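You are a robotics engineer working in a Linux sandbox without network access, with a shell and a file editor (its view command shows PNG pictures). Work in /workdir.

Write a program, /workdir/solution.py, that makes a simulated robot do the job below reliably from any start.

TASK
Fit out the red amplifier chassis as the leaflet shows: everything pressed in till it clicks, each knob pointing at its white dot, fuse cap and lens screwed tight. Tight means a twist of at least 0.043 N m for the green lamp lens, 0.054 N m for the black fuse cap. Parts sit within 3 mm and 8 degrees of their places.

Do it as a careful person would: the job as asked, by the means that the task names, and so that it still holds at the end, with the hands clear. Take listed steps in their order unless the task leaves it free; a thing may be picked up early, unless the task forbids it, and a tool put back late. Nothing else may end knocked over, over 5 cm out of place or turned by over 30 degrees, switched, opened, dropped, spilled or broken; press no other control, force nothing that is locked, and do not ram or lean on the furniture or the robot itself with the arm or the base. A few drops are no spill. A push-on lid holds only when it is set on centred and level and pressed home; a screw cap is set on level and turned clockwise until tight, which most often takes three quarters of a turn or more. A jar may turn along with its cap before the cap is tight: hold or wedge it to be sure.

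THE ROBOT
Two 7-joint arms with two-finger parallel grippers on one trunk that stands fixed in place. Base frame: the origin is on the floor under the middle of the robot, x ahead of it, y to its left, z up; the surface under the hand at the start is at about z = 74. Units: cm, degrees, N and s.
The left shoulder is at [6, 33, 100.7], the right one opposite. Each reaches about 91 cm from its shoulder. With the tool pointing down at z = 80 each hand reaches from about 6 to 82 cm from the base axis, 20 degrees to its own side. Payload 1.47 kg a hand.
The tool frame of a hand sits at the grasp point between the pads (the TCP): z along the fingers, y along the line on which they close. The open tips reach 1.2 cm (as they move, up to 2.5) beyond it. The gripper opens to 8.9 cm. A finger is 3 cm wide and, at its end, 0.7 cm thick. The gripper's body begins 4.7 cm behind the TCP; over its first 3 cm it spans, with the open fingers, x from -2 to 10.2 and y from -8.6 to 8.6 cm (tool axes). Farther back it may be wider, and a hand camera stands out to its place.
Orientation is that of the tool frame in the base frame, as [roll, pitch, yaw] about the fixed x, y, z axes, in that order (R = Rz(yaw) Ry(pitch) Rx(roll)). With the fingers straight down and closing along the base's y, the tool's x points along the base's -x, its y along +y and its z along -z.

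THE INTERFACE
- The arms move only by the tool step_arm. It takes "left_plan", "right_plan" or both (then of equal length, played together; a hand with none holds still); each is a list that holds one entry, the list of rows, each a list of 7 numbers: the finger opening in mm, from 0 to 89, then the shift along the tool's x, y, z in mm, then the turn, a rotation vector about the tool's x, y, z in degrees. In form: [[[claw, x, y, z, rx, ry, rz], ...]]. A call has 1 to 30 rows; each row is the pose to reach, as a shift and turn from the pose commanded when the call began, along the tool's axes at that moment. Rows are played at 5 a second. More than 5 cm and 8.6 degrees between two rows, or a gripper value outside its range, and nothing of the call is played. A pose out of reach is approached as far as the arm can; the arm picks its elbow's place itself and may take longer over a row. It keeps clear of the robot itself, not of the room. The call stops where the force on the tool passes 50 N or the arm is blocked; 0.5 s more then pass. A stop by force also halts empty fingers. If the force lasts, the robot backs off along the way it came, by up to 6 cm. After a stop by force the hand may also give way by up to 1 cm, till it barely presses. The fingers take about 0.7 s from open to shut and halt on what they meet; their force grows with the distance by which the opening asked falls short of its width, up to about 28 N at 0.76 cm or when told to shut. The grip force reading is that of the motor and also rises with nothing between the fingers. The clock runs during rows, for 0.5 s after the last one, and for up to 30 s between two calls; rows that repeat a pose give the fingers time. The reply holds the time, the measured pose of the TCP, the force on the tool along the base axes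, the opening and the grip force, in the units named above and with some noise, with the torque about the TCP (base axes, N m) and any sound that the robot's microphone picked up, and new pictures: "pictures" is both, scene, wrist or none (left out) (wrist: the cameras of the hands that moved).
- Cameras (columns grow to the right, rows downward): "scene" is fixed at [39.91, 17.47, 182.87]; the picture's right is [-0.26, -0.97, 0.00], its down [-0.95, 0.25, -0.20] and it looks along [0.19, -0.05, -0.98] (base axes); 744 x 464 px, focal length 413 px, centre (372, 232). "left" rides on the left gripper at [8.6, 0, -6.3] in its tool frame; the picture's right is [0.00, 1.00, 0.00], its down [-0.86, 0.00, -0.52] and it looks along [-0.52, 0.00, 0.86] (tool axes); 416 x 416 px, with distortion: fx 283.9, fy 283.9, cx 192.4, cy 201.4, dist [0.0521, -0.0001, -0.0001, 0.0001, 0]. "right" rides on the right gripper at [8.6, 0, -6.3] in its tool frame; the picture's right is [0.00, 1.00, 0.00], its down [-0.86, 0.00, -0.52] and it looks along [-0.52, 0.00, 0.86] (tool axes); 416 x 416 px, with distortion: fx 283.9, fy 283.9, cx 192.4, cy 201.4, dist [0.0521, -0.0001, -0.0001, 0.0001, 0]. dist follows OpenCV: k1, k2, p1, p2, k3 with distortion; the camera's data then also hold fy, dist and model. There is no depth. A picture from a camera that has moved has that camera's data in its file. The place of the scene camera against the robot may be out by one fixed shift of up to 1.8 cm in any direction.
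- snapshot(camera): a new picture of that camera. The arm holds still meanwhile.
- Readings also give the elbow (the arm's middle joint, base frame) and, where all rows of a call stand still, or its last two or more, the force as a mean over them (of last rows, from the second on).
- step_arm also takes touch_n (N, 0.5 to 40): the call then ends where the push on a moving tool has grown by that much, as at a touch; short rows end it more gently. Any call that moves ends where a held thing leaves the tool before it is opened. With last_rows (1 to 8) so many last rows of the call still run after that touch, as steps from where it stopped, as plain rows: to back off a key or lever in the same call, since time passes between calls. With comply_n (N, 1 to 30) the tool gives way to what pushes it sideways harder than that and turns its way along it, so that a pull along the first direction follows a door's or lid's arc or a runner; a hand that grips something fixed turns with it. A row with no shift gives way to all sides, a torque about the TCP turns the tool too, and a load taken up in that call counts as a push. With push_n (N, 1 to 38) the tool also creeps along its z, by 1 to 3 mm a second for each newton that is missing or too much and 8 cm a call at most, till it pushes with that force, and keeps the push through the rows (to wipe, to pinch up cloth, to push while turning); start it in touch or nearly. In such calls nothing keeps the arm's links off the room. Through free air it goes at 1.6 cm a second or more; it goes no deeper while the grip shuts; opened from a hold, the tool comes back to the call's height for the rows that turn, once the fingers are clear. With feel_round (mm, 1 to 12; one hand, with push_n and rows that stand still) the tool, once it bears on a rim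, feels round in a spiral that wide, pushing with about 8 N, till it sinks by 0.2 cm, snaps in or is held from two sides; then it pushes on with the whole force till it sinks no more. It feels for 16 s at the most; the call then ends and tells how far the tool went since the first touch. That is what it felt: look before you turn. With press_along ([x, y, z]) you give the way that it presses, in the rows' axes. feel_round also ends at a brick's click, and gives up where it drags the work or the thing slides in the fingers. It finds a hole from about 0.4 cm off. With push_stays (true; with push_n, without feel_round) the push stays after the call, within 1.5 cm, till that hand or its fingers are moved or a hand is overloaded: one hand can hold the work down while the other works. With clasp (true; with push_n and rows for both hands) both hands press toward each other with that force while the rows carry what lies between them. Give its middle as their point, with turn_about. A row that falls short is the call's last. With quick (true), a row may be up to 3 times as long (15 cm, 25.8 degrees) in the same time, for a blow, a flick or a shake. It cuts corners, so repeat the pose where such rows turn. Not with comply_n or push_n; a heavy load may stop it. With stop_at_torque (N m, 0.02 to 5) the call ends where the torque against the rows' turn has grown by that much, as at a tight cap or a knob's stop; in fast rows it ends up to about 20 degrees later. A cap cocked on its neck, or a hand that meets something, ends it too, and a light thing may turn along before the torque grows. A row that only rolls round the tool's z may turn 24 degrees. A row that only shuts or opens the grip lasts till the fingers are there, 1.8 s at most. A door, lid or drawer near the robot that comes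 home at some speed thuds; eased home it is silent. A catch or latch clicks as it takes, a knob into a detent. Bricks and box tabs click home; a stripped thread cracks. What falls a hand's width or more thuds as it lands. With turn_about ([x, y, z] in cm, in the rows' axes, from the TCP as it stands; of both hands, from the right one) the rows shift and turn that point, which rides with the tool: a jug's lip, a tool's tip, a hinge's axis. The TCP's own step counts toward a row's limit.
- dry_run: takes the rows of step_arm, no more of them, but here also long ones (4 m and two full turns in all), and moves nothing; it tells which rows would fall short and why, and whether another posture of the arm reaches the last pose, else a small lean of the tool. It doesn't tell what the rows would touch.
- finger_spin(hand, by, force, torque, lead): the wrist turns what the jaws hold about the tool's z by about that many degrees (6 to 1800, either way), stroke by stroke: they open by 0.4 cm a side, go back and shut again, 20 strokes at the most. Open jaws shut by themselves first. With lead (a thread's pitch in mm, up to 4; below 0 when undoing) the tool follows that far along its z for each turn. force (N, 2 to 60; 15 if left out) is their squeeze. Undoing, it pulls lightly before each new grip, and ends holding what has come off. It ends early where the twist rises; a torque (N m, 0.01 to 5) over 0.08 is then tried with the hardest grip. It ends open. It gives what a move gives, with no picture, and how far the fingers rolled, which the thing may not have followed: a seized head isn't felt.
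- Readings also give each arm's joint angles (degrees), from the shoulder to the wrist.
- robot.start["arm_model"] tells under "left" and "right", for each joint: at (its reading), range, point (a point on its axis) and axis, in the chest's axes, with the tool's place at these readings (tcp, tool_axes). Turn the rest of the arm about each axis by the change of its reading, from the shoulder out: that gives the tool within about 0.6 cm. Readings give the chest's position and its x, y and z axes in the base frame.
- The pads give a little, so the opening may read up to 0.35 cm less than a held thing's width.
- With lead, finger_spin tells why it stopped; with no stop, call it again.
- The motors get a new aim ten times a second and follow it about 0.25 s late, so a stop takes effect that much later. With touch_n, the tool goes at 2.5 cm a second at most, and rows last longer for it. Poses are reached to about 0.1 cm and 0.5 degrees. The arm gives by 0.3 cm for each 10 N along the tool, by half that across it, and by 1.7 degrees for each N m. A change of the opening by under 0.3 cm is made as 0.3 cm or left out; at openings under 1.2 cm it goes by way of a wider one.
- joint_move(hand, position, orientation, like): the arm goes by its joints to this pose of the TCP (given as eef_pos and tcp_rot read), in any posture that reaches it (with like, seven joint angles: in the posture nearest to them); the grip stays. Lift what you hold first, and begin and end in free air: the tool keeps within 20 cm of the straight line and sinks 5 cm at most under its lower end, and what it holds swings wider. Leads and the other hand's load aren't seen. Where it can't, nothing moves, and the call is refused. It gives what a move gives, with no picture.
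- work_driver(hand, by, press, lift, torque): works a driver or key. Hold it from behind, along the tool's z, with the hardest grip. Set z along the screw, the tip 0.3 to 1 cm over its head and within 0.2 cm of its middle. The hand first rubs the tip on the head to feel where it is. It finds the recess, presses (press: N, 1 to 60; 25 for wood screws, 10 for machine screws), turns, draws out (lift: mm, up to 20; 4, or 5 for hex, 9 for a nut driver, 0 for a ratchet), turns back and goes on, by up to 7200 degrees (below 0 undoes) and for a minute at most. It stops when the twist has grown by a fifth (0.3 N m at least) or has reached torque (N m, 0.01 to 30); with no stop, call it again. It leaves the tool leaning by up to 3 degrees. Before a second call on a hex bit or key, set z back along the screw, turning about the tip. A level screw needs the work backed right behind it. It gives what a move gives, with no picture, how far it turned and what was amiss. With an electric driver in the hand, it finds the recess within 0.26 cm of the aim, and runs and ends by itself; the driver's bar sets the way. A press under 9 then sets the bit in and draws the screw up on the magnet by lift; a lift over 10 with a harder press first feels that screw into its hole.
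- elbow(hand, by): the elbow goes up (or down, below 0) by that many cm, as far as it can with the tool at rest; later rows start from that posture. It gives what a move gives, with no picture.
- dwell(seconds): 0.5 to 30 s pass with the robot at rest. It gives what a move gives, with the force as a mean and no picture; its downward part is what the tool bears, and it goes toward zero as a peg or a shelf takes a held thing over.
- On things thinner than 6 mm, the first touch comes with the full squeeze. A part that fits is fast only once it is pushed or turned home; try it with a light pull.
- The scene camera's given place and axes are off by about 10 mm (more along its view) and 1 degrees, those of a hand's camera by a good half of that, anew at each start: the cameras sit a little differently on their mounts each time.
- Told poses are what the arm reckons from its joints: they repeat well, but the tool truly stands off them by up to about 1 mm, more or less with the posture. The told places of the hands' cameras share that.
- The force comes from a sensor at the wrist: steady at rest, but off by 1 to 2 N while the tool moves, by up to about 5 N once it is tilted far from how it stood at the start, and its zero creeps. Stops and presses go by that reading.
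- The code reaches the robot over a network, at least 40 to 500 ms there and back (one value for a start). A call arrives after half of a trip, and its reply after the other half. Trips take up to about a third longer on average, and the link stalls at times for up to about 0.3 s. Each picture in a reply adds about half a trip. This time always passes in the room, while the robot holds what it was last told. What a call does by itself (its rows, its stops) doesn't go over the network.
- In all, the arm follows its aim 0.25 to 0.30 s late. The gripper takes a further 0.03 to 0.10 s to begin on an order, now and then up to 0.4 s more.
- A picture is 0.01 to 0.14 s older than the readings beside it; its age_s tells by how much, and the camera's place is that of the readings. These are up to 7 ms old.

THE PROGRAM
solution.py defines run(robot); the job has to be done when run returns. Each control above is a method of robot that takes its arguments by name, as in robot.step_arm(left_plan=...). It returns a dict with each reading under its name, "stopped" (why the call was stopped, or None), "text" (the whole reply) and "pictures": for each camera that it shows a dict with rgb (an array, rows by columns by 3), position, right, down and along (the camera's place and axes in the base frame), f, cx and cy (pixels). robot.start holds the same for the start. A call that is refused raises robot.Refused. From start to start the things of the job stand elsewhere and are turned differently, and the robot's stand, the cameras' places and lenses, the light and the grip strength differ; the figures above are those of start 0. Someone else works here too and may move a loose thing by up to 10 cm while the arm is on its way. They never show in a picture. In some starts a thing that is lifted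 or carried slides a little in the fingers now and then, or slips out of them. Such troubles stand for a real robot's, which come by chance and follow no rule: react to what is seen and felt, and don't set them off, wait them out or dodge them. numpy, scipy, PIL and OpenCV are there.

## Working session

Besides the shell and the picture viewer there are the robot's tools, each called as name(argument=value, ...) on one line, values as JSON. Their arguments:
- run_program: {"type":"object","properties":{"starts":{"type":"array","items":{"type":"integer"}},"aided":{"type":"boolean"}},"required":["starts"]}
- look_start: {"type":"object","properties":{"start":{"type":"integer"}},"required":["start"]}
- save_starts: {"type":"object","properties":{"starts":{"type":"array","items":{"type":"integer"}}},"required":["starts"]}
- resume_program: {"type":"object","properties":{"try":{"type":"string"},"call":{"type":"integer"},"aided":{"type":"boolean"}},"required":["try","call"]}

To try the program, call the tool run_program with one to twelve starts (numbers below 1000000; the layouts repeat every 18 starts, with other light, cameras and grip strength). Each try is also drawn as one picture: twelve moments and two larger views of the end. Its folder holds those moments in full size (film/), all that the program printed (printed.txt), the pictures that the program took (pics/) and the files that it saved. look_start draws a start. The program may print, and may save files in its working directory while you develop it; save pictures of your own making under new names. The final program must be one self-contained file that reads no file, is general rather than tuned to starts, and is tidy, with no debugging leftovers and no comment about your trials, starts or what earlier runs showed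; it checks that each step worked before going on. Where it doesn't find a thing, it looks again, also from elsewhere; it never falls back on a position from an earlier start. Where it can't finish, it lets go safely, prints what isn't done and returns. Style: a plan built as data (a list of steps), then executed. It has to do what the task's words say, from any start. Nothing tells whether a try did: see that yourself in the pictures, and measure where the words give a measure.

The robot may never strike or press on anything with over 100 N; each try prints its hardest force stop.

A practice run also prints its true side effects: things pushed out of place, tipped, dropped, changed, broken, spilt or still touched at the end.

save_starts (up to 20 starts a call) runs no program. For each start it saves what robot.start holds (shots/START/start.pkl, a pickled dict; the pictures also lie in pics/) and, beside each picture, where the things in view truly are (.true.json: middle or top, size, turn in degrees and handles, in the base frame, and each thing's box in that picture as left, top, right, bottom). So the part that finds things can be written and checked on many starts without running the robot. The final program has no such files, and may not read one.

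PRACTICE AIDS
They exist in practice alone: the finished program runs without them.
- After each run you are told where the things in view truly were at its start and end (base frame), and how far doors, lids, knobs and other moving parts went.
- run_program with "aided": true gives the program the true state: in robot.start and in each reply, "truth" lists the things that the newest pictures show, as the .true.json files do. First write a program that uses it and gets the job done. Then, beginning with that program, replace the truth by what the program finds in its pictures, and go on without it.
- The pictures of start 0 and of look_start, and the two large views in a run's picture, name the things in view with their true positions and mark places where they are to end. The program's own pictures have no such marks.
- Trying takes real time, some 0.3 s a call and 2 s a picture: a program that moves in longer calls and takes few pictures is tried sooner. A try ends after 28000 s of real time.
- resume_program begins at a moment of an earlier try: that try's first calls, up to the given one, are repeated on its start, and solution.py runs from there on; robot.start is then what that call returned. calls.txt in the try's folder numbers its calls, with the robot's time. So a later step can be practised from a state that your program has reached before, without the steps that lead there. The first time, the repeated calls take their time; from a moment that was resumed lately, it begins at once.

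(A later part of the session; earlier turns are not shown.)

```bash
cd /workdir && wc -l src/*.py && cat mk.sh && cat src/a_head.py src/c_things.py
```

```text
    87 src/a_head.py
   197 src/b_robot.py
   159 src/c_things.py
   212 src/d_hand.py
    26 src/e1.py
    16 src/e2.py
    22 src/e3.py
    16 src/e4.py
    17 src/e5.py
    73 src/e6.py
    12 src/e7.py
    20 src/e8.py
    29 src/e9.py
   306 src/e_plan.py
   183 src/f_view.py
   275 src/g_parts.py
   174 src/h_eyes.py
   276 src/i_job.py
     8 src/r.py
    41 src/x_exp.py
   131 src/x_hand.py
    47 src/x_kin.py
    69 src/x_lib.py
    32 src/x_log.py
  2428 total
cd /workdir; F="src/a_head.py src/b_robot.py src/c_things.py src/d_hand.py src/f_view.py src/g_parts.py src/h_eyes.py src/e_plan.py src/i_job.py"
if [ "$1" = final ]; then cat $F | grep -v '#L$' > solution.py; else cat $F src/x_log.py $(for f in "$@"; do echo src/$f.py; done) > solution.py; fi; python3 -m py_compile solution.py && rm -rf __pycache__
"""Fits out the amplifier chassis as its leaflet shows. Lengths are in cm, angles in degrees."""
from dataclasses import dataclass, field

import cv2
import numpy as np
from scipy import ndimage
from scipy.optimize import least_squares
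from scipy.spatial.transform import Rotation

HANDS = ("left", "right")
X, Y, Z = np.eye(3)


class Trouble(Exception):
    """A step did not go as planned."""


# ---------------------------------------------------------------- geometry

def unit(v):
    v = np.asarray(v, float)
    return v / np.linalg.norm(v, axis=-1, keepdims=True)


def turn(axis, degrees):
    return Rotation.from_rotvec(np.asarray(axis, float) * degrees, degrees=True).as_matrix()


def rotvec(R):
    return Rotation.from_matrix(R).as_rotvec(degrees=True)


def pose(p=(0, 0, 0), R=None):
    T = np.eye(4)
    T[:3, 3] = p
    if R is not None:
        T[:3, :3] = R
    return T


def inverse(T):
    return pose(-T[:3, :3].T @ T[:3, 3], T[:3, :3].T)


def apply(T, points):
    return np.asarray(points, float) @ T[:3, :3].T + T[:3, 3]


def shifted(T, d):
    return pose(T[:3, 3] + d, T[:3, :3])


def between(A, B, t):
    """The pose at the fraction t of the straight way from A to B."""
    w = rotvec(A[:3, :3].T @ B[:3, :3])
    return pose(A[:3, 3] + t * (B[:3, 3] - A[:3, 3]), A[:3, :3] @ turn(w, t))


def apart(A, B):
    """Distance and angle between two poses."""
    return np.linalg.norm(A[:3, 3] - B[:3, 3]), np.linalg.norm(rotvec(A[:3, :3].T @ B[:3, :3]))


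def along(p, axis):
    """A pose at p with its z along the axis and its y level."""
    z = unit(axis)
    y = Y if abs(z[2]) > 0.9 else unit(np.cross(Z, z))
    x = unit(np.cross(y, z))
    return pose(p, np.c_[x, np.cross(z, x), z])


def heading(v):
    return np.degrees(np.arctan2(v[1], v[0]))


def level(degrees):
    return np.array([np.cos(np.radians(degrees)), np.sin(np.radians(degrees)), 0.0])


def wrap(degrees):
    return (degrees + 180.0) % 360.0 - 180.0


def pointing(yaw, lean=0.0, roll=0.0):
    """Tool axes: fingers down, leant toward the heading yaw, camera ahead of them at roll 0."""
    return turn(Z, yaw) @ turn(Y, -lean) @ np.diag([1.0, -1.0, -1.0]) @ turn(Z, roll)



# ---------------------------------------------------------------- the things of the job

@dataclass(frozen=True, eq=False)
class Kind:
    """A kind of part. Its frame lies at the middle of its foot, with z up its axis."""
    name: str
    count: int
    outline: tuple          # (height, radius) from the foot to the top
    width: float            # where the pads take it
    lows: tuple             # heights for the pads' lowest corner when it stands
    middles: tuple = ()     # heights for the middle of the pads when it lies
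    rest: tuple = ()        # lying: height of the foot's middle, and slope of the axis
    holes: tuple = ()       # its holes in the rack, along the bench's y
    pins: float = 0.0       # how far its foot goes into such a hole

    @property
    def length(self):
        return self.outline[-1][0]

    @property
    def girth(self):
        """The width that open fingers have to pass."""
        return max(self.width, 2 * max(r for z, r in self.outline if z > min(self.lows)))

    @property
    def spheres(self):
        """Spheres (x, y, z, radius) that fill it."""
        heights, radii = np.array(self.outline).T
        z = np.linspace(0.4, self.length - 0.4, int(self.length) + 1)
        r = np.minimum(np.interp(z, heights, radii), np.minimum(z, self.length - z))
        body = np.c_[0 * z, 0 * z, z, r]
        return np.r_[body, [(0, 1.4, 1.5, 0.45), (0, -0.7, 1.4, 0.6)]] if self is KNOB else body


CAPACITOR = Kind("filter capacitor", 1, ((0, 0.95), (1.1, 0.95), (1.1, 1.55), (1.8, 1.55), (1.8, 1.75), (7.3, 1.75)),
                 3.5, (3.4, 4.4), (4.2, 5.2), (1.75, 0), (5.25,), 1.1)
RECTIFIER = Kind("rectifier valve", 1, ((0, 0.95), (1.1, 0.95), (1.1, 1.65), (3.3, 1.65), (3.3, 1.5), (6.3, 1.95),
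                                        (9.2, 1.45), (10.0, 1.0), (10.4, 0)),
                 3.9, (4.6,), (6.3,), (1.57, 2.8), (11.8,), 1.1)
OUTPUT = Kind("output valve", 2, ((0, 0.95), (1.1, 0.95), (1.1, 1.6), (3.2, 1.6), (3.2, 1.47), (7.6, 1.47),
                                  (8.3, 1.0), (8.6, 0)),
              2.95, (3.8, 4.8), (5.2, 6.0), (1.64, -1.6), (18.4, 25.0), 1.1)
PREAMP = Kind("preamp valve", 3, ((0, 0.6), (0.75, 0.6), (0.75, 1.03), (4.7, 1.03), (5.7, 0)),
              2.0, (1.9, 2.8), (3.0, 3.7), (1.0, 0), (31.1, 36.3, 41.5), 0.75)
CAN = Kind("shielding can", 3, ((0, 1.35), (6.2, 1.35)), 2.7, (2.4, 3.6), (3.4, 4.4), (1.35, 0))
FUSE = Kind("fuse", 1, ((0, 0.32), (3.2, 0.32)), 0.63, (2.0,), (2.4,), (0.32, 0), (0.0,), 1.6)
LENS = Kind("lamp lens", 1, ((0, 1.02), (0.7, 1.02), (0.7, 0.8), (1.2, 0.8), (1.7, 0.4)), 2.0, (0.17,))
CAP = Kind("fuse cap", 1, ((0, 1.03), (2.0, 1.03), (2.4, 0.9)), 2.0, (0.7, 1.25), (1.4,), (1.03, 0))
KNOB = Kind("knob", 5, ((0, 0.95), (0.9, 0.7), (2.0, 0.6)), 1.2, (1.2,))
KINDS = (CAPACITOR, RECTIFIER, OUTPUT, PREAMP, CAN, FUSE, LENS, CAP, KNOB)


@dataclass(eq=False)
class Part:
    kind: Kind
    frame: np.ndarray
    fitted: bool = False

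    @property
    def stands(self):
        return self.frame[2, 2] > 0.8

    @property
    def middle(self):
        return apply(self.frame, (0, 0, self.kind.length / 2))

    def solids(self):
        if self.kind is KNOB:
            return Solids([box((-0.6, -1.27, 0.8), (0.6, 1.8, 2), self.frame)], [cylinder(self.frame, 0.95, 0, 0.8)])
        outline = self.kind.outline
        return Solids((), [cylinder(self.frame, max(r, s), a, b)
                           for (a, r), (b, s) in zip(outline, outline[1:]) if b > a])


def lying(kind, place, yaw):
    """The frame of a part that lies on a level top with its middle over place and its top toward yaw."""
    height, slope = kind.rest
    R = turn(Z, yaw) @ turn(Y, 90 - slope)
    return pose(np.asarray(place) - level(yaw) * kind.length / 2 + height * Z, R)


@dataclass(frozen=True)
class Step:
    """One step of the leaflet; seat is where the part's foot ends, in the chassis's frame."""
    name: str
    kind: Kind
    seat: tuple
    travel: float           # from the first touch to the seat
    way: str = "press"      # press till it clicks, drop in, or screw
    torque: float = 0.0     # N m at which a screwed part is tight


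RACK_TOP = 1.6
DECK = 5.8
VALVE_ROW, CONTROL_ROW = 0.6, -6.3
PREAMPS = (-18.0, -11.8, -5.6)
SHAFTS = (-18.5, -12.9, -7.3, -1.7, 3.9)
OCTALS = ((-16.5, 6.9), (17.5, VALVE_ROW), (9.5, VALVE_ROW), (2.0, VALVE_ROW))
LAMP, FUSE_HOLDER = (11.0, CONTROL_ROW), (17.5, CONTROL_ROW)
CHASSIS = ((-22, -10, 0), (22, 10, DECK))
TRANSFORMERS = ((-2.3, 7.3), (13.7, 7.3))

PLAN = [
    Step("filter capacitor", CAPACITOR, (*OCTALS[0], 6.0), 1.1),
    Step("rectifier valve", RECTIFIER, (*OCTALS[1], 6.0), 1.1),
    *[Step(f"output valve {n}", OUTPUT, (*at, 6.0), 1.1) for n, at in enumerate(OCTALS[2:], 1)],
    *[Step(f"preamp valve {n}", PREAMP, (x, VALVE_ROW, 5.95), 0.75) for n, x in enumerate(PREAMPS, 1)],
    *[Step(f"shielding can {n}", CAN, (x, VALVE_ROW, 5.95), 5.7) for n, x in enumerate(PREAMPS, 1)],
    Step("fuse", FUSE, (*FUSE_HOLDER, 5.85), 1.9, "drop"),
    Step("lamp lens", LENS, (*LAMP, 6.05), 1.25, "screw", 0.043),
    Step("fuse cap", CAP, (*FUSE_HOLDER, 7.05), 2.1, "screw", 0.054),
    *[Step(f"knob {n}", KNOB, (x, CONTROL_ROW, 6.1), 1.05) for n, x in enumerate(SHAFTS, 1)],
]

# The bench top and the rack, in the bench's frame: on the top, under the fuse's hole of the rack.
BENCH = ((-11.5, -13.5, -4), (76, 56.5, 0))
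RACK = ((-2.07, -1.68, 0), (2.07, 44.03, RACK_TOP))


class World:
    """What is known of the workplace."""

    def __init__(self, bench, chassis):
        self.bench, self.chassis, self.parts = bench, chassis, []
        self.reserved = Solids()        # where the chassis is about to go

    def room(self):
        boxes = [BENCH, RACK, ((-90, 57, -74), (90, 90, 150)), ((-13, -90, -74), (90, -14.5, 70)),
                 ((36, -14, 0), (76, 57, 30))]
        return Solids([box(*b, self.bench) for b in boxes] + [box((-20, -48, 60), (17, 48, 74))])

    def bare_chassis(self):
        boxes = [CHASSIS, ((9, 6, DECK), (18.4, 8.6, 11)), ((9.8, 4.9, DECK), (17.6, 9.7, 10.3)),
                 ((-5.8, 6, DECK), (1.2, 8.6, 9.8)), ((-5.2, 4.9, DECK), (0.6, 9.7, 9.3))]
        posts = [(at, 1.75, 7.1) for at in OCTALS] + [((x, VALVE_ROW), 1.1, 6.7) for x in PREAMPS]
        posts += [((x, CONTROL_ROW), 0.3, 7.15) for x in SHAFTS]
        posts += [(LAMP, 0.7, 6.55), (LAMP, 0.35, 7.3), (FUSE_HOLDER, 1.1, 7.1), (FUSE_HOLDER, 0.66, 7.75)]
        return Solids([box(*b, self.chassis) for b in boxes],
                      [cylinder(self.chassis @ pose((*at, 0)), r, DECK, top) for at, r, top in posts])

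    def solids(self, without=()):
        return sum((p.solids() for p in self.parts if p not in without), self.room() + self.bare_chassis())

    def seat(self, step):
        return self.chassis @ pose(step.seat)

    def move_chassis(self, frame):
        for part in self.parts:
            if part.fitted:
                part.frame = frame @ inverse(self.chassis) @ part.frame
        self.chassis = frame

    def holes(self, kind):
        return [self.bench @ pose((0, y, RACK_TOP - kind.pins)) for y in kind.holes]

    def loose(self, kind=None):
        return [p for p in self.parts if not p.fitted and kind in (None, p.kind)]
```

```bash
cd /workdir && cat src/e_plan.py
```

```text
# ---------------------------------------------------------------- planning grasps

@dataclass(eq=False)
class Grasp:
    tool: np.ndarray        # in the part's frame
    width: float            # between the pads
    cost: float = 0.0
    firm: bool = True       # fit to stand the part up or to press it home


@dataclass
class Goal:
    """Frames of which a part is to take one: from rise above, and with room to be turned clockwise by sweep."""
    frames: list
    rise: float
    sweep: int = 0
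    prices: object = 0.0
    place: str = "bench"


@dataclass
class Visit:
    """From the posture q, the tool comes straight down to the pose tool, with the part at frame."""
    frame: np.ndarray
    tool: np.ndarray
    goal: Goal
    gap: float              # of the open fingers
    q: np.ndarray


@dataclass
class Move:
    part: Part
    grasp: Grasp
    pick: Visit
    put: Visit


PICK_PLAYS, PUT_PLAYS = (1.5, 0.8), (1.0,)     # by how much the fingers open wider than the part
HANDLE_WIDTH = 4.7      # of a transformer, by which the chassis is pulled
GYRATION = 15.0         # how far from its middle the chassis rubs on the bench, on average


def upright_grasps(kind):
    """Grasps of a standing part; the fingers lean toward its x, or along a knob's blade."""
    out = []
    for n, low in enumerate(kind.lows):
        for lean in (0, 8, 15, 22, 30, 40, 50, 60):
            axes = pointing(0, lean)
            corner = np.array([np.interp(lean, (0, 15, 45, 90), (-1.5, -0.55 if kind in (LENS, CAP) else -1.0, 0, 1.0)), 0, low])
            centre = corner + 1.5 * axes[:, 0] - tip_reach(kind.width) * axes[:, 2]
            for roll in (0, 180):
                for yaw in (90, -90) if kind is KNOB else (0,):
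                    tool = pose(-0.4 * Y * (kind is KNOB), turn(Z, yaw)) @ pose(centre, pointing(0, lean, roll))
                    out.append(Grasp(tool, kind.width, (lean / 40) ** 2 + 0.5 * n + roll / 400))
    return out


def lying_grasp(kind, middle, depth, lean, roll):
    """A grasp across a lying part, whose x points down, with the pads' lowest corner by depth under its axis."""
    axes, tip = pointing(0, lean), tip_reach(kind.width)
    centre = max(depth, 0.2) * X - 1.5 * np.sign(axes[0, 0]) * axes[:, 0] - tip * axes[:, 2]
    heights = np.linspace(-6, 6, 241)
    x, _, z = ((np.outer(heights, Z) - centre) @ axes).T
    on_pad = (np.abs(x) < 1.5) & (np.abs(z - tip + PAD_LENGTH / 2) < PAD_LENGTH / 2)
    return pose(centre + (min(depth - 0.2, 0), 0, middle - heights[on_pad].mean()), pointing(0, lean, roll))


def lying_grasps(kind):
    """Grasps of a lying part: deep ones across it, and for tight places shallow ones and ones from end to end."""
    out = []
    height, slope = kind.rest
    spare = min(0.25, kind.width / 4)
    for n, middle in enumerate(kind.middles):
        deepest = height + middle * np.sin(np.radians(slope)) - spare
        for depth in [deepest] + [d for d in (0.75, 0.3, -0.15) if d < deepest - 0.25 and (d > 0 or height > 1.5)]:
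            for lean in (30, 38, 45, 52, 58, 64, 72, 90, 105, 120, 135) if depth > 0 else (90,):
                cost = abs(lean - 45) / 40 + 0.5 * n + 2 * (deepest - depth) + 2 * (depth < 0)
                out += [Grasp(lying_grasp(kind, middle, depth, lean, roll), kind.width, cost, depth >= min(deepest, 0.7))
                        for roll in (0, 180)]
    if kind.length < 7.5:
        for depth, aside, roll in lattice((height - spare, min(0.45, height - spare)), (0, -0.9, 0.9), (0, 180)):
            centre = (depth - tip_reach(kind.length), aside, kind.length / 2)
            out.append(Grasp(pose(centre, np.c_[Y, Z, X] @ turn(Z, roll)), kind.length, 3 + abs(aside) - depth, False))
    return out


def trailing(chassis, handle, way, length):
    """The frames that the chassis slides through, cm by cm, as its handle is pulled this way."""
    frames = [chassis]
    for _ in range(length):
        lever = frames[-1][:3, :3] @ (*handle, 0)
        spin = np.degrees(np.cross(lever, way)[2] / (GYRATION ** 2 + lever @ lever))
        frames.append(nudged(frames[-1], (*way[:2], spin), (*handle, 0))[0])
    return np.array(frames[1:])


class Planner:
    def __init__(self, hand, world):
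        self.hand, self.world = hand, world

    def outward(self, place):
        return heading(place - self.hand.arm.shoulder)

    def alike(self, kind, frame, rise, **more):
        """The goal of all frames that stand for this pose of a part."""
        z = frame[:3, 2]
        if kind is KNOB:
            return Goal([frame], rise, **more)
        if abs(z[2]) > 0.8:
            yaws = self.outward(frame[:3, 3]) + np.arange(0, 360, 5 if more.get("sweep") else 15)
            return Goal([along(frame[:3, 3], z) @ pose(R=turn(Z, yaw)) for yaw in yaws], rise, **more)
        x, tilts = unit(z * z[2] - Z), np.array([0, -8, 8, -16, 16, -25, 25])
        frames = [pose(frame[:3, 3], np.c_[x, np.cross(z, x), z] @ turn(Z, tilt)) for tilt in tilts]
        return Goal(frames, rise, prices=np.abs(tilts) / 15, **more)

    def options(self, kind, grasps, goal, solids, plays):
        """For each grasp, the goal's frames where the hand has room: (cost, frame, opening), best first."""
        count = len(goal.frames)
        frames, holds = np.tile(goal.frames, (len(grasps), 1, 1)), np.repeat([g.tool for g in grasps], count, 0)
        tools, widths = frames @ holds, np.repeat([g.width for g in grasps], count)
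        cost, gaps = np.full(len(tools), np.inf), np.zeros(len(tools))
        for width in set(widths):
            for n, play in enumerate(plays):
                opening = min(max(width, kind.girth) + play, 8.9)
                stations = [(opening, lift, 0) for lift in np.r_[0, 0.7, 1.5:goal.rise:1.5, goal.rise]] + [(width, 0, 0)]
                stations += [(opening, 0, angle) for angle in range(10, goal.sweep + 1, 10)]
                fine = np.flatnonzero(self.hand.arm.within_reach(tools) & (widths == width) & np.isinf(cost))
                for gap, lift, angle in stations:
                    spheres = hand_spheres(gap)
                    spheres[:BODY, 3] -= 0.3
                    at = pose(lift * Z) @ frames[fine] @ pose(R=turn(Z, -angle)) @ holds[fine]
                    fine = fine[solids.clearance(carried(at, spheres), spheres[:, 3]) > 0.35]
                cost[fine], gaps[fine] = 0.6 * n, opening
        out = unit((frames[:, :3, 3] - self.hand.arm.shoulder) * (1, 1, 0))
        x, _, z = (out[:, None] @ tools[:, :3, :3])[:, 0].T
        cost += 0.5 * (1 - x) + 1.5 * (np.hypot(*tools[:, :2, 2].T) - z)
        cost, gaps = cost.reshape(-1, count) + goal.prices, gaps.reshape(-1, count)
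        return [[(c[k], goal.frames[k], g[k]) for k in np.argsort(c) if np.isfinite(c[k])] for c, g in zip(cost, gaps)]

    def visit(self, grasp, options, goal, solids):
        for _, frame, gap in options[:4] + options[4::len(options) // 5 + 1]:
            tool = frame @ grasp.tool
            poses = [shifted(tool, h * Z) for h in np.linspace(goal.rise, -0.4, int(goal.rise / 2) + 2)]
            poses += [frame @ pose(R=turn(Z, -angle)) @ grasp.tool for angle in range(10, goal.sweep + 1, 10)]
            q = self.hand.posture(poses, solids, gap)
            if q is not None:
                return Visit(frame, tool, goal, gap, q)
        return None

    def put(self, kind, grasp, goal, solids):
        return goal.frames and self.visit(grasp, self.options(kind, [grasp], goal, solids, PUT_PLAYS)[0], goal, solids)

    def grasps(self, kind, standing):
        """The grasps that keep the gripper's body off the part."""
        own = Part(kind, np.eye(4)).solids()
        grasps = upright_grasps(kind) if standing else lying_grasps(kind)
        bodies = np.array([apply(g.tool, hand_spheres(g.width)[BODY:, :3]) for g in grasps])
        return [g for g, room in zip(grasps, own.clearance(bodies, hand_spheres(2)[BODY:, 3])) if room > 0.1]

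    def transfer(self, part, goal, without=()):
        """The move that brings the part to one of the goal's frames, or None."""
        if not goal.frames:
            return None
        kind, solids = part.kind, self.world.solids((part, *without))
        source = self.alike(kind, part.frame, 6.0 if part.stands else 5.0)
        grasps = [g for g in self.grasps(kind, part.stands) if g.firm or goal.frames[0][2, 2] < 0.8]
        picks = {g: found for g, found in zip(grasps, self.options(kind, grasps, source, solids, PICK_PLAYS)) if found}
        grasps = sorted(picks, key=lambda g: g.cost + picks[g][0][0])
        for batch in (grasps[n:n + 24] for n in range(0, len(grasps), 24)):
            puts = {g: found for g, found in zip(batch, self.options(kind, batch, goal, solids, PUT_PLAYS)) if found}
            for grasp in sorted(puts, key=lambda g: g.cost + picks[g][0][0] + puts[g][0][0]):
                pick = self.visit(grasp, picks[grasp], source, solids)
                put = pick and self.visit(grasp, puts[grasp], goal, solids)
                if put:
                    return Move(part, grasp, pick, put)
        return None

    def seats(self, step):
        """The goals that stand for the step's seat; for a screwed part, one for each length of stroke."""
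        return [self.alike(step.kind, self.world.seat(step), step.travel + 2.5, sweep=sweep, place="seat")
                for sweep in ((60, 40, 30, 20) if step.way == "screw" else (0,))]

    def free_places(self, part, upright, away_from=None):
        """A goal of roomy places for a part: in the rack or on the bench top, where it is easily taken up again."""
        kind, world, shoulder = part.kind, self.world, self.hand.arm.shoulder
        solids = sum((p.solids() for p in world.parts if p is not part), world.bare_chassis())
        if upright and kind.holes:
            holes = np.array([hole for other in KINDS if other.pins == kind.pins for hole in world.holes(other)])
            holes = holes[has_room(kind, holes, solids, -0.3) & (np.linalg.norm(holes[:, :3, 3] - part.frame[:3, 3], axis=1) > 1)]
            return Goal([frame for hole in holes for frame in self.alike(kind, hole, 0).frames], kind.pins + 3, place="rack")
        places = apply(world.bench, lattice(np.arange(-7.5, 30, 1.5), np.arange(-8, 52, 1.5), [0]))
        places = places[np.linalg.norm((places - shoulder)[:, :2], axis=1) < 70]
        places = places[np.linalg.norm((places - (away_from or part).middle)[:, :2], axis=1) > (12 if away_from else 2)]
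        solids += Solids(world.room().boxes[1:]) + world.reserved
        frames, prices = [], []
        for yaw in range(-180, 180, 30):
            rests = np.array([pose(p, turn(Z, self.outward(p) + yaw + 90)) if upright else lying(kind, p, self.outward(p) + yaw + 180)
                              for p in places])
            room = solids.clearance(carried(rests, kind.spheres), kind.spheres[:, 3])
            price = np.where(room > 0.8, 4 - room + np.abs(np.linalg.norm((places - shoulder)[:, :2], axis=1) - 56) / 20, np.inf)
            if not upright:
                spheres = hand_spheres(kind.girth + 1.5)
                for lean in (38, 58):
                    tools = rests @ lying_grasp(kind, kind.middles[0], 0.5, lean, 0)
                    price += 1.5 * (solids.clearance(carried(tools, spheres), spheres[:, 3]) < 0.5)
            price += abs(np.sin(np.radians(yaw))) if kind is KNOB else 0 if upright else abs(yaw) / 25
            for _ in range(10):
                best = np.argmin(price)
                if np.isfinite(price[best]):
                    frames.append(rests[best])
                    prices.append(price[best])
                    price[np.linalg.norm(places - places[best], axis=1) < 2.5] = np.inf
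        return Goal(frames, 3.5, prices=np.array(prices))

    def way_on(self, part, without=()):
        """A move that stands the part up, or else lays it where it is easier to take."""
        upright = self.free_places(part, True)
        move = self.transfer(part, upright, without)
        return move or (not part.stands and self.transfer(part, self.free_places(part, False), without))

    def next_move(self, step):
        """A move that seats a part for this step, else one that prepares for that."""
        parts = sorted(self.world.loose(step.kind), key=lambda part: not part.stands)
        if not parts:
            raise Trouble(f"no {step.kind.name} is to be found")
        return self.first_move((self.transfer(part, goal) for goal in self.seats(step) for part in parts),
                               map(self.way_on, parts), map(self.make_room, parts))

    @staticmethod
    def first_move(*choices):
        move = next((move for moves in choices for move in moves if move), None)
        if move is None:
            raise Trouble("the hand has no way to the part")
        return move

    def make_room(self, part):
        """A move that takes away a neighbour which hinders the part."""
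        gaps = {other: other.solids().clearance(carried(part.frame[None], part.kind.spheres), part.kind.spheres[:, 3])[0]
                for other in self.world.loose() if other is not part}
        near = [other for other in sorted(gaps, key=gaps.get) if gaps[other] < 3.9]
        culprits = [other for other in near if self.way_on(part, [other])]
        for other in culprits + [other for other in near if other not in culprits]:
            move = self.transfer(other, self.free_places(other, other.stands, part))
            if move:
                return move
        return None

    def seatable(self, step, chassis):
        """Whether the step can be done, with all earlier ones done, where the chassis stands at this frame."""
        world = World(self.world.bench, chassis)
        world.parts = [Part(earlier.kind, world.seat(earlier), True) for earlier in PLAN[:PLAN.index(step)]]
        goal, solids, grasps = Planner(self.hand, world).seats(step)[-1], world.solids(), self.grasps(step.kind, True)
        options = self.options(step.kind, grasps, goal, solids, PUT_PLAYS)
        return any(found and self.visit(grasp, found, goal, solids) for grasp, found in zip(grasps, options))

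    def reach_limits(self):
        """For each step, the distance from the shoulder that its seat may have; None where all are near enough."""
        limits, needs = [], []
        for step in PLAN:
            way = (self.hand.arm.shoulder - self.world.seat(step)[:3, 3]) * (1, 1, 0)
            nearer = (d for d in np.arange(-0.4, 15) if self.seatable(step, shifted(self.world.chassis, d * unit(way))))
            needs.append(next(nearer, 15))
            limits.append(np.linalg.norm(way) - (needs[-1] + 0.8 if needs[-1] > 0 else -2))
        log('needs', np.array(needs))  #L
        return np.array(limits) if max(needs) > 0 else None

    def pulls(self, limits):
        """Pulls at the transformers that bring the seats within their limits: (handle, frames of the chassis)."""
        world, shoulder = self.world, self.hand.arm.shoulder
        outline = np.r_[lattice(np.linspace(-22, 22, 23), (-10, 10), [1]), lattice((-22, 22), np.linspace(-10, 10, 11), [1])]
        seats, fixed = np.array([step.seat for step in PLAN]), Solids(world.room().boxes[1:4])

        def cost(pulls):
            end = pulls[-1][1][-1] if pulls else world.chassis
            beyond = np.linalg.norm((apply(end, seats) - shoulder)[:, :2], axis=1) - limits
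            return np.maximum(beyond, 0).sum() + sum(0.4 + 0.03 * len(frames) for _, frames in pulls)

        plans = [[]]
        for _ in range(3):
            for plan in list(plans):
                start = plan[-1][1][-1] if plan else world.chassis
                for handle in TRANSFORMERS:
                    if np.linalg.norm((apply(start, (*handle, 0)) - shoulder)[:2]) > 76:
                        continue
                    for angle in range(-60, 61, 12):
                        frames = trailing(start, handle, start[:3, :3] @ level(90 + angle), 12)
                        count = np.cumprod(fixed.clearance(carried(frames, outline), np.zeros(len(outline))) > 1.0).sum()
                        plans += [plan + [(handle, frames[:n])] for n in range(1, count + 1)]
            plans = sorted(plans, key=cost)[:12]
        return plans[0]

    def handle_grip(self, handle):
        """A way down to a grip across a transformer, or None."""
        chassis, solids = self.world.chassis, self.world.solids()
        for lean in (0, 7, 14, 20):
            for roll in (90, -90):
                axes = pointing(heading(-chassis[:3, 1]), lean, roll)
                tips = apply(chassis, (*handle, DECK + 0.7 + 4.2 * np.sin(np.radians(lean))))
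                tool = pose(tips - (tip_reach(HANDLE_WIDTH) - 1.5) * axes[:, 2] + 1.5 * Z, axes)
                q = self.hand.posture([shifted(tool, h * Z) for h in (7, 3.5, 0)], solids, HANDLE_WIDTH + 3)
                if q is not None:
                    return Visit(chassis, tool, Goal([], 7.0), HANDLE_WIDTH + 3, q)
        return None
```

```bash
cd /workdir && cat src/i_job.py; cat mock2.py
```

```text
# ---------------------------------------------------------------- the job

class Job:
    def __init__(self, robot):
        readings = dict(robot.start)
        self.hand, self.spare = (Hand(robot, side, readings) for side in HANDS)
        self.hand.other, self.spare.other = self.spare, self.hand
        self.eyes = Eyes(self.hand)
        self.mishaps = (Trouble, robot.Refused)
        self.world = self.planner = None
        self.part = self.grasp = None       # what the hand holds, and how
        self.zero = None                    # the wrench on the tool just before it came down

    def prepare(self):
        self.hand.grip(8.9)
        self.spare.go([pose((22, -30, 108), pointing(20))], UNSEEN)
        self.world = self.eyes.find_bench()
        self.planner = Planner(self.hand, self.world)
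        self.eyes.survey()

    def draw_near(self):
        """Pulls the chassis nearer where some of its seats are out of reach."""
        world, planner = self.world, self.planner
        for _ in range(5):
            limits = planner.reach_limits()
            pulls = [] if limits is None else planner.pulls(limits)
            if not pulls:
                break
            world.reserved = Solids([box(*CHASSIS, frame) for _, frames in pulls for frame in frames])
            self.handle(self.clearing_move)
            self.pull(*pulls[0])
        world.reserved = Solids()

    def clearing_move(self):
        """A move that takes a part out of the chassis's way, or None where that is free."""
        parts = [part for part in self.world.loose() if not has_room(part.kind, part.frame[None], self.world.reserved, -0.9)[0]]
        return self.planner.first_move(map(self.planner.way_on, parts), map(self.planner.make_room, parts)) if parts else None

    def pull(self, handle, frames):
        hand, world = self.hand, self.world
        grip = self.planner.handle_grip(handle)
        if grip is None:
            raise Trouble("the chassis cannot be gripped")
        hand.grip(grip.gap)
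        hand.swing(grip.q, world.solids())
        zero = hand.wrench(1)
        if hand.approach(grip.tool, 0.5, 5) > 0.5 or abs(hand.grip(0) - HANDLE_WIDTH - 0.4) > 1.2:
            raise Trouble("the fingers missed the transformer")
        note(hand, f'handle {handle} {len(frames)} {(frames[-1] - world.chassis)[:2, 3]}')  #L
        hold = inverse(world.chassis) @ hand.pose
        for frame in frames:
            for _ in range(6):
                distance = apart(hand.pose, frame @ hold)[0]
                if distance < 0.3 or np.linalg.norm(hand.force(zero)) > 42:
                    break
                hand.move(between(hand.pose, frame @ hold, min(1, 0.7 / distance)), 0.15)
            note(hand, f'pulled {distance:.2f}')  #L
            if distance > 0.8:
                break
        hand.ease(zero)
        moved = hand.pose @ inverse(hold)
        world.move_chassis(pose((*moved[:2, 3], world.chassis[2, 3]), turn(Z, heading(moved[:3, 0]))))
        hand.grip(grip.gap)
        hand.shift(grip.goal.rise * Z, 1.0)
        self.eyes.locate_chassis(moved=True)
        log('  now', world.chassis[:2, 3], heading(world.chassis[:3, 0]).round(1), 'wanted', frames[-1][:2, 3], heading(frames[-1][:3, 0]).round(1))  #L

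    @property
    def held_frame(self):
        return self.hand.pose @ inverse(self.grasp.tool)

    def holds(self):
        return abs(self.hand.gap - self.grasp.width) < 0.35 and self.hand.read("grasp_force") > 8

    def check_hold(self):
        if not self.holds():
            raise Trouble(f"the {self.part.kind.name} slipped from the fingers")

    def take(self, move, scans):
        """Picks the part up, after a last look at it."""
        hand, part, pick = self.hand, move.part, move.pick
        hand.grip(pick.gap)
        hand.swing(pick.q, self.world.solids())
        planned = part.frame
        if not self.eyes.still_there(part, scans):
            self.eyes.examine(part)
            if apart(part.frame, planned)[0] > 0.5:
                raise Trouble(f"the {part.kind.name} has been moved")
            hand.swing(pick.q, self.world.solids())
        tool = part.frame @ inverse(planned) @ pick.tool
        hand.move(shifted(tool, pick.goal.rise * Z))
        short = hand.approach(shifted(tool, 1.5 * Z), 0.5, 5)
        short = hand.approach(tool, 0.25, 5) if short < 0.3 else np.inf
        if short > 0.3:
            raise Trouble(f"the fingers met something beside the {part.kind.name}")
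        hand.grip(move.grasp.width - 1)
        note(hand, f'grip short {short:.2f}')  #L
        sag = inverse(tool) @ hand.pose
        self.part, self.grasp = part, Grasp(move.grasp.tool @ pose(sag[:3, 3] * (1, 0, 1)), move.grasp.width)
        if not self.holds():
            self.part = None
            raise Trouble(f"the {part.kind.name} is not between the pads")
        self.world.parts.remove(part)
        hand.load = np.c_[apply(inverse(self.grasp.tool), part.kind.spheres[:, :3]), part.kind.spheres[:, 3]]
        hand.shift(2 * Z, 0.6)
        hand.move(shifted(tool, pick.goal.rise * Z), 1.2)
        self.check_hold()

    def lower(self, put, travel):
        """Brings the held part down on its place until it bears; tells how high over that its foot is then."""
        hand, tool = self.hand, put.frame @ self.grasp.tool
        hand.swing(put.q, self.world.solids())
        hand.move(shifted(tool, put.goal.rise * Z))
        self.zero = hand.wrench(1)
        self.eyes.picture(); log('  held', held(self))  #L
        self.check_hold()
        if hand.approach(shifted(tool, (travel + 0.6) * Z), 0.3, 4) < 0.2:
            hand.approach(shifted(tool, -0.5 * Z), 0.15, 3)
        self.check_hold()
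        note(hand, f'touch {self.held_frame[:3, 3] - put.frame[:3, 3]}')  #L
        return self.height(put)

    def height(self, put):
        return self.held_frame[2, 3] - put.frame[2, 3]

    def feel_in(self, put, force):
        self.hand.feel_in(force, 0.45)
        note(self.hand, f'feel {self.held_frame[:3, 3] - put.frame[:3, 3]}')  #L
        return self.height(put)

    def release(self, put, fitted=False):
        hand, part = self.hand, self.part
        hand.ease(self.zero)
        hand.grip(put.gap)
        part.frame, part.fitted = put.frame, fitted
        self.world.parts.append(part)
        self.part, hand.load = None, np.zeros((0, 4))
        hand.shift(2 * Z, 0.7)
        hand.shift((put.goal.rise - 2) * Z, 1.5)

    def set_down(self, put):
        """Puts the held part on the bench top or into the rack."""
        sinks = self.part.kind.pins if put.goal.place == "rack" else 0.0
        height = self.lower(put, sinks)
        if sinks and height > 0.3:
            height = self.feel_in(put, 9)
        if height > 0.6:
            raise Trouble(f"the {self.part.kind.name} does not come down on its place")
        self.release(put)

    def handle(self, next_move):
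        """Makes the moves that next_move gives, until there is none or one to a seat: there it ends holding the part."""
        examined = {}
        for _ in range(24):
            move = next_move()
            if move is None:
                return None
            if move.part not in examined:
                examined[move.part] = self.eyes.examine(move.part)
                continue
            log('==', move.part.kind.name, move.part.middle, 's' if move.part.stands else 'l', gtag(move), '->', move.put.goal.place, move.put.frame[:3, 3], move.put.goal.sweep or '')  #L
            self.take(move, examined.pop(move.part))
            if move.put.goal.place == "seat":
                return move.put
            self.set_down(move.put)
        raise Trouble("no good grasp is to be had")

    def press(self, step, put):
        hand = self.hand
        hand.clicked = False
        height = self.lower(put, step.travel)
        for _ in range(2):
            if height > 0.3 and not hand.clicked:
                height = self.feel_in(put, 30)
        for _ in range(7):
            if hand.clicked or height > 0.45 or hand.force(self.zero)[2] > 33:
                break
            hand.shift(-0.25 * Z, 0.1)
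            note(hand, f'push {self.height(put):.2f}')  #L
        if not hand.clicked:
            raise Trouble(f"the {step.name} does not click home")

    def drop(self, step, put):
        if self.lower(put, step.travel) > 0.3 and self.feel_in(put, 9) > 0.3:
            raise Trouble(f"the {step.name} does not go into its holder")

    def screw(self, step, put):
        hand, axis, sweep = self.hand, put.frame[:3, 3], put.goal.sweep
        if self.lower(put, step.travel) > 0.52 and self.feel_in(put, 8) > 0.6:
            raise Trouble(f"the {step.name} does not sit on its thread")
        home, turned, resisted = put.frame @ self.grasp.tool, 0.0, False
        while turned < 2000:
            start = hand.pose
            if resisted and self.twist(step, axis):
                break
            resisted = not hand.turn_down(axis, sweep - apart(start, hand.pose)[1], stop_at_torque=0.08)
            if turned == 0:  #L
                hand.shift(0.15 * Z); note(hand, f'pull test {hand.force(self.zero)}'); hand.shift(-0.15 * Z)  #L
            turned += apart(start, hand.pose)[1]
            if resisted: note(hand, f'stop {turned:.0f}')  #L
            hand.grip(put.gap)
            hand.move(home)
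            hand.move(home)
            self.zero = hand.wrench() if resisted else self.zero
            hand.grip(step.kind.width - 1)
            self.check_hold()
        log('  turned', round(turned))  #L
        if not 250 < turned < 2000:
            raise Trouble(f"the {step.name} does not run on its thread")

    def twist(self, step, axis):
        """Turns the gripped part on by little steps; True once it takes clearly more than the step's torque."""
        hand = self.hand
        for _ in range(5):
            hand.turn_down(axis, 2)
            force, torque = (hand.wrench() - self.zero) @ hand.pose[:3, :3].T
            twist = torque[2] + np.cross(hand.pose[:3, 3] - axis, force)[2] / 100
            log('    twist', round(twist, 3))  #L
            if twist > step.torque + 0.07:
                return True
        return False

    def recover(self, rise=6.0):
        """Empties the hand safely and looks over the bench anew."""
        hand = self.hand
        if self.part and not self.holds():
            self.part, hand.load = None, np.zeros((0, 4))
        if not self.part:
            hand.grip(hand.gap + 0.8)
        hand.shift(rise * Z, 1.0)
        if self.part:
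            part, solids = self.part, self.world.solids()
            goals = (self.planner.free_places(part, upright) for upright in (True, False) if upright or part.kind.rest)
            put = next(filter(None, (self.planner.put(part.kind, self.grasp, goal, solids) for goal in goals)), None)
            if put is None:
                raise Trouble(f"no place to put the {part.kind.name} down")
            self.set_down(put)
        hand.grip(8.9)
        self.eyes.survey()

    def fit(self, step):
        self.eyes.locate_chassis()
        put = self.handle(lambda: self.planner.next_move(step))
        getattr(self, step.way)(step, put)
        part = self.part  #L
        self.release(put, fitted=True)
        self.eyes.inspect(step)
        log('  RESULT', step.name, result(self, part))  #L

    def persist(self, action, rise=6.0):
        """Does something, and after a mishap tidies up and does it anew."""
        for attempt in range(4):
            try:
                if attempt:
                    self.recover(rise)
                return action()
            except self.mishaps as mishap:
                log('TROUBLE', mishap); note(self.hand, 'then'); self.eyes.picture(); log('     ', f'#{len(PICS) - 1}')  #L
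                last = mishap
        raise last


def run(robot):
    job, done = Job(robot), 0
    try:
        job.prepare()
        job.persist(job.draw_near)
        for step in PLAN:
            job.persist(lambda: job.fit(step), max(6.0, step.travel + 2.5))
            done += 1
    except job.mishaps as mishap:
        print(f"Stopped: {mishap}. Not done: {', '.join(step.name for step in PLAN[done:])}.")
    finally:  #L
        dump()  #L
from common import *
for f in ('d_hand','e_plan'): exec(compile(open(f'/workdir/src/{f}.py').read(),f'/workdir/src/{f}.py','exec'))
from multiprocessing import Pool
WORLDS=pickle.load(open('worlds.pkl','rb'))
class R: pass
def setup(s):
    r=R(); r.start=pickle.load(open(f'shots/{s}/start.pkl','rb')); rd=dict(r.start)
    h,o=Hand(r,'left',rd),Hand(r,'right',rd); h.other,o.other=o,h
    T=pose((22,-30,108),pointing(20)); q,ok=o.arm.solve(o.arm.seeds(T),T,60); rd['right_joint angles']=q[ok][np.argmin(np.abs(q[ok]-o.joints).sum(1))]
    B,C,P=WORLDS[s]; W=World(B.copy(),C.copy()); W.parts=[Part(KINDS[k],f.copy(),ft) for k,f,ft in P]
    return h,W,Planner(h,W),rd
def gtag(m):
    g=m.grasp; t=np.degrees(np.arcsin(m.pick.frame[2,1]))
    return ('E' if g.width!=m.part.kind.width else f"{np.degrees(np.arccos(-g.tool[2,2])):.0f}"+('' if g.firm else 'w'))+(f't{t:.0f}' if abs(t)>3 else '')
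def short(k): return k.name.split()[-1][:4] if k.name.split()[-1]!='valve' else k.name[:3]
def one(s):
    h,W,PL,rd=setup(s); out=[f'L{s}:']; t0=time.time()
    for _ in range(5):
        lim=PL.reach_limits(); pulls=[] if lim is None else PL.pulls(lim)
        if not pulls: out.append('' if lim is None else 'STILLFAR'); break
        W.reserved=Solids([box(*CHASSIS,f) for _,fs in pulls for f in fs])
        for _ in range(8):
            parts=[p for p in W.loose() if not has_room(p.kind,p.frame[None],W.reserved,-0.9)[0]]
            if not parts: break
            try: m=PL.first_move(map(PL.way_on,parts),map(PL.make_room,parts))
            except Trouble: out.append('!NOCLEAR'); break
            m.part.frame=m.put.frame; out.append(f'[{short(m.part.kind)}{gtag(m)}>{m.put.goal.place[0]}]')
        hd,fs=pulls[0]; g=PL.handle_grip(hd)
        out.append(f'PULL{len(pulls)}({hd[0]},{g and round(np.degrees(np.arccos(-g.tool[2,2])))},{(fs[-1]-W.chassis)[:2,3].round(1)},{heading(fs[-1][:3,0]):.0f})'); W.move_chassis(fs[-1])
    W.reserved=Solids()
    for step in PLAN:
        o=short(step.kind)
        for n in range(5):
            try: m=PL.next_move(step)
            except Trouble as e:
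                p=W.loose(step.kind)[0]; o+=f'!FAIL{apply(inverse(W.bench),p.middle)[:2].round(0)}{"s" if p.stands else "l"}'; p.frame=W.seat(step); p.fitted=True; break
            m.part.frame=m.put.frame; rd['left_joint angles']=m.put.q
            if m.put.goal.place=='seat': m.part.fitted=True; o+=f'{gtag(m)}'+(f'/{m.put.goal.sweep}' if step.torque else ''); break
            o+=f'[{"" if m.part.kind is step.kind else short(m.part.kind)}{gtag(m)}>{m.put.goal.place[0]}{"s" if m.part.stands else "l"}]'
        else:
            p=W.loose(step.kind)[0]; o+=f'!LOOP{apply(inverse(W.bench),p.middle)[:2].round(0)}'; p.frame=W.seat(step); p.fitted=True
        out.append(o)
    return ' '.join(out)+f' ({time.time()-t0:.0f}s)'
if __name__=='__main__':
    for o in Pool(2).imap(one,[int(a) for a in sys.argv[1:]] or sorted(WORLDS)): print(o,flush=True)
```

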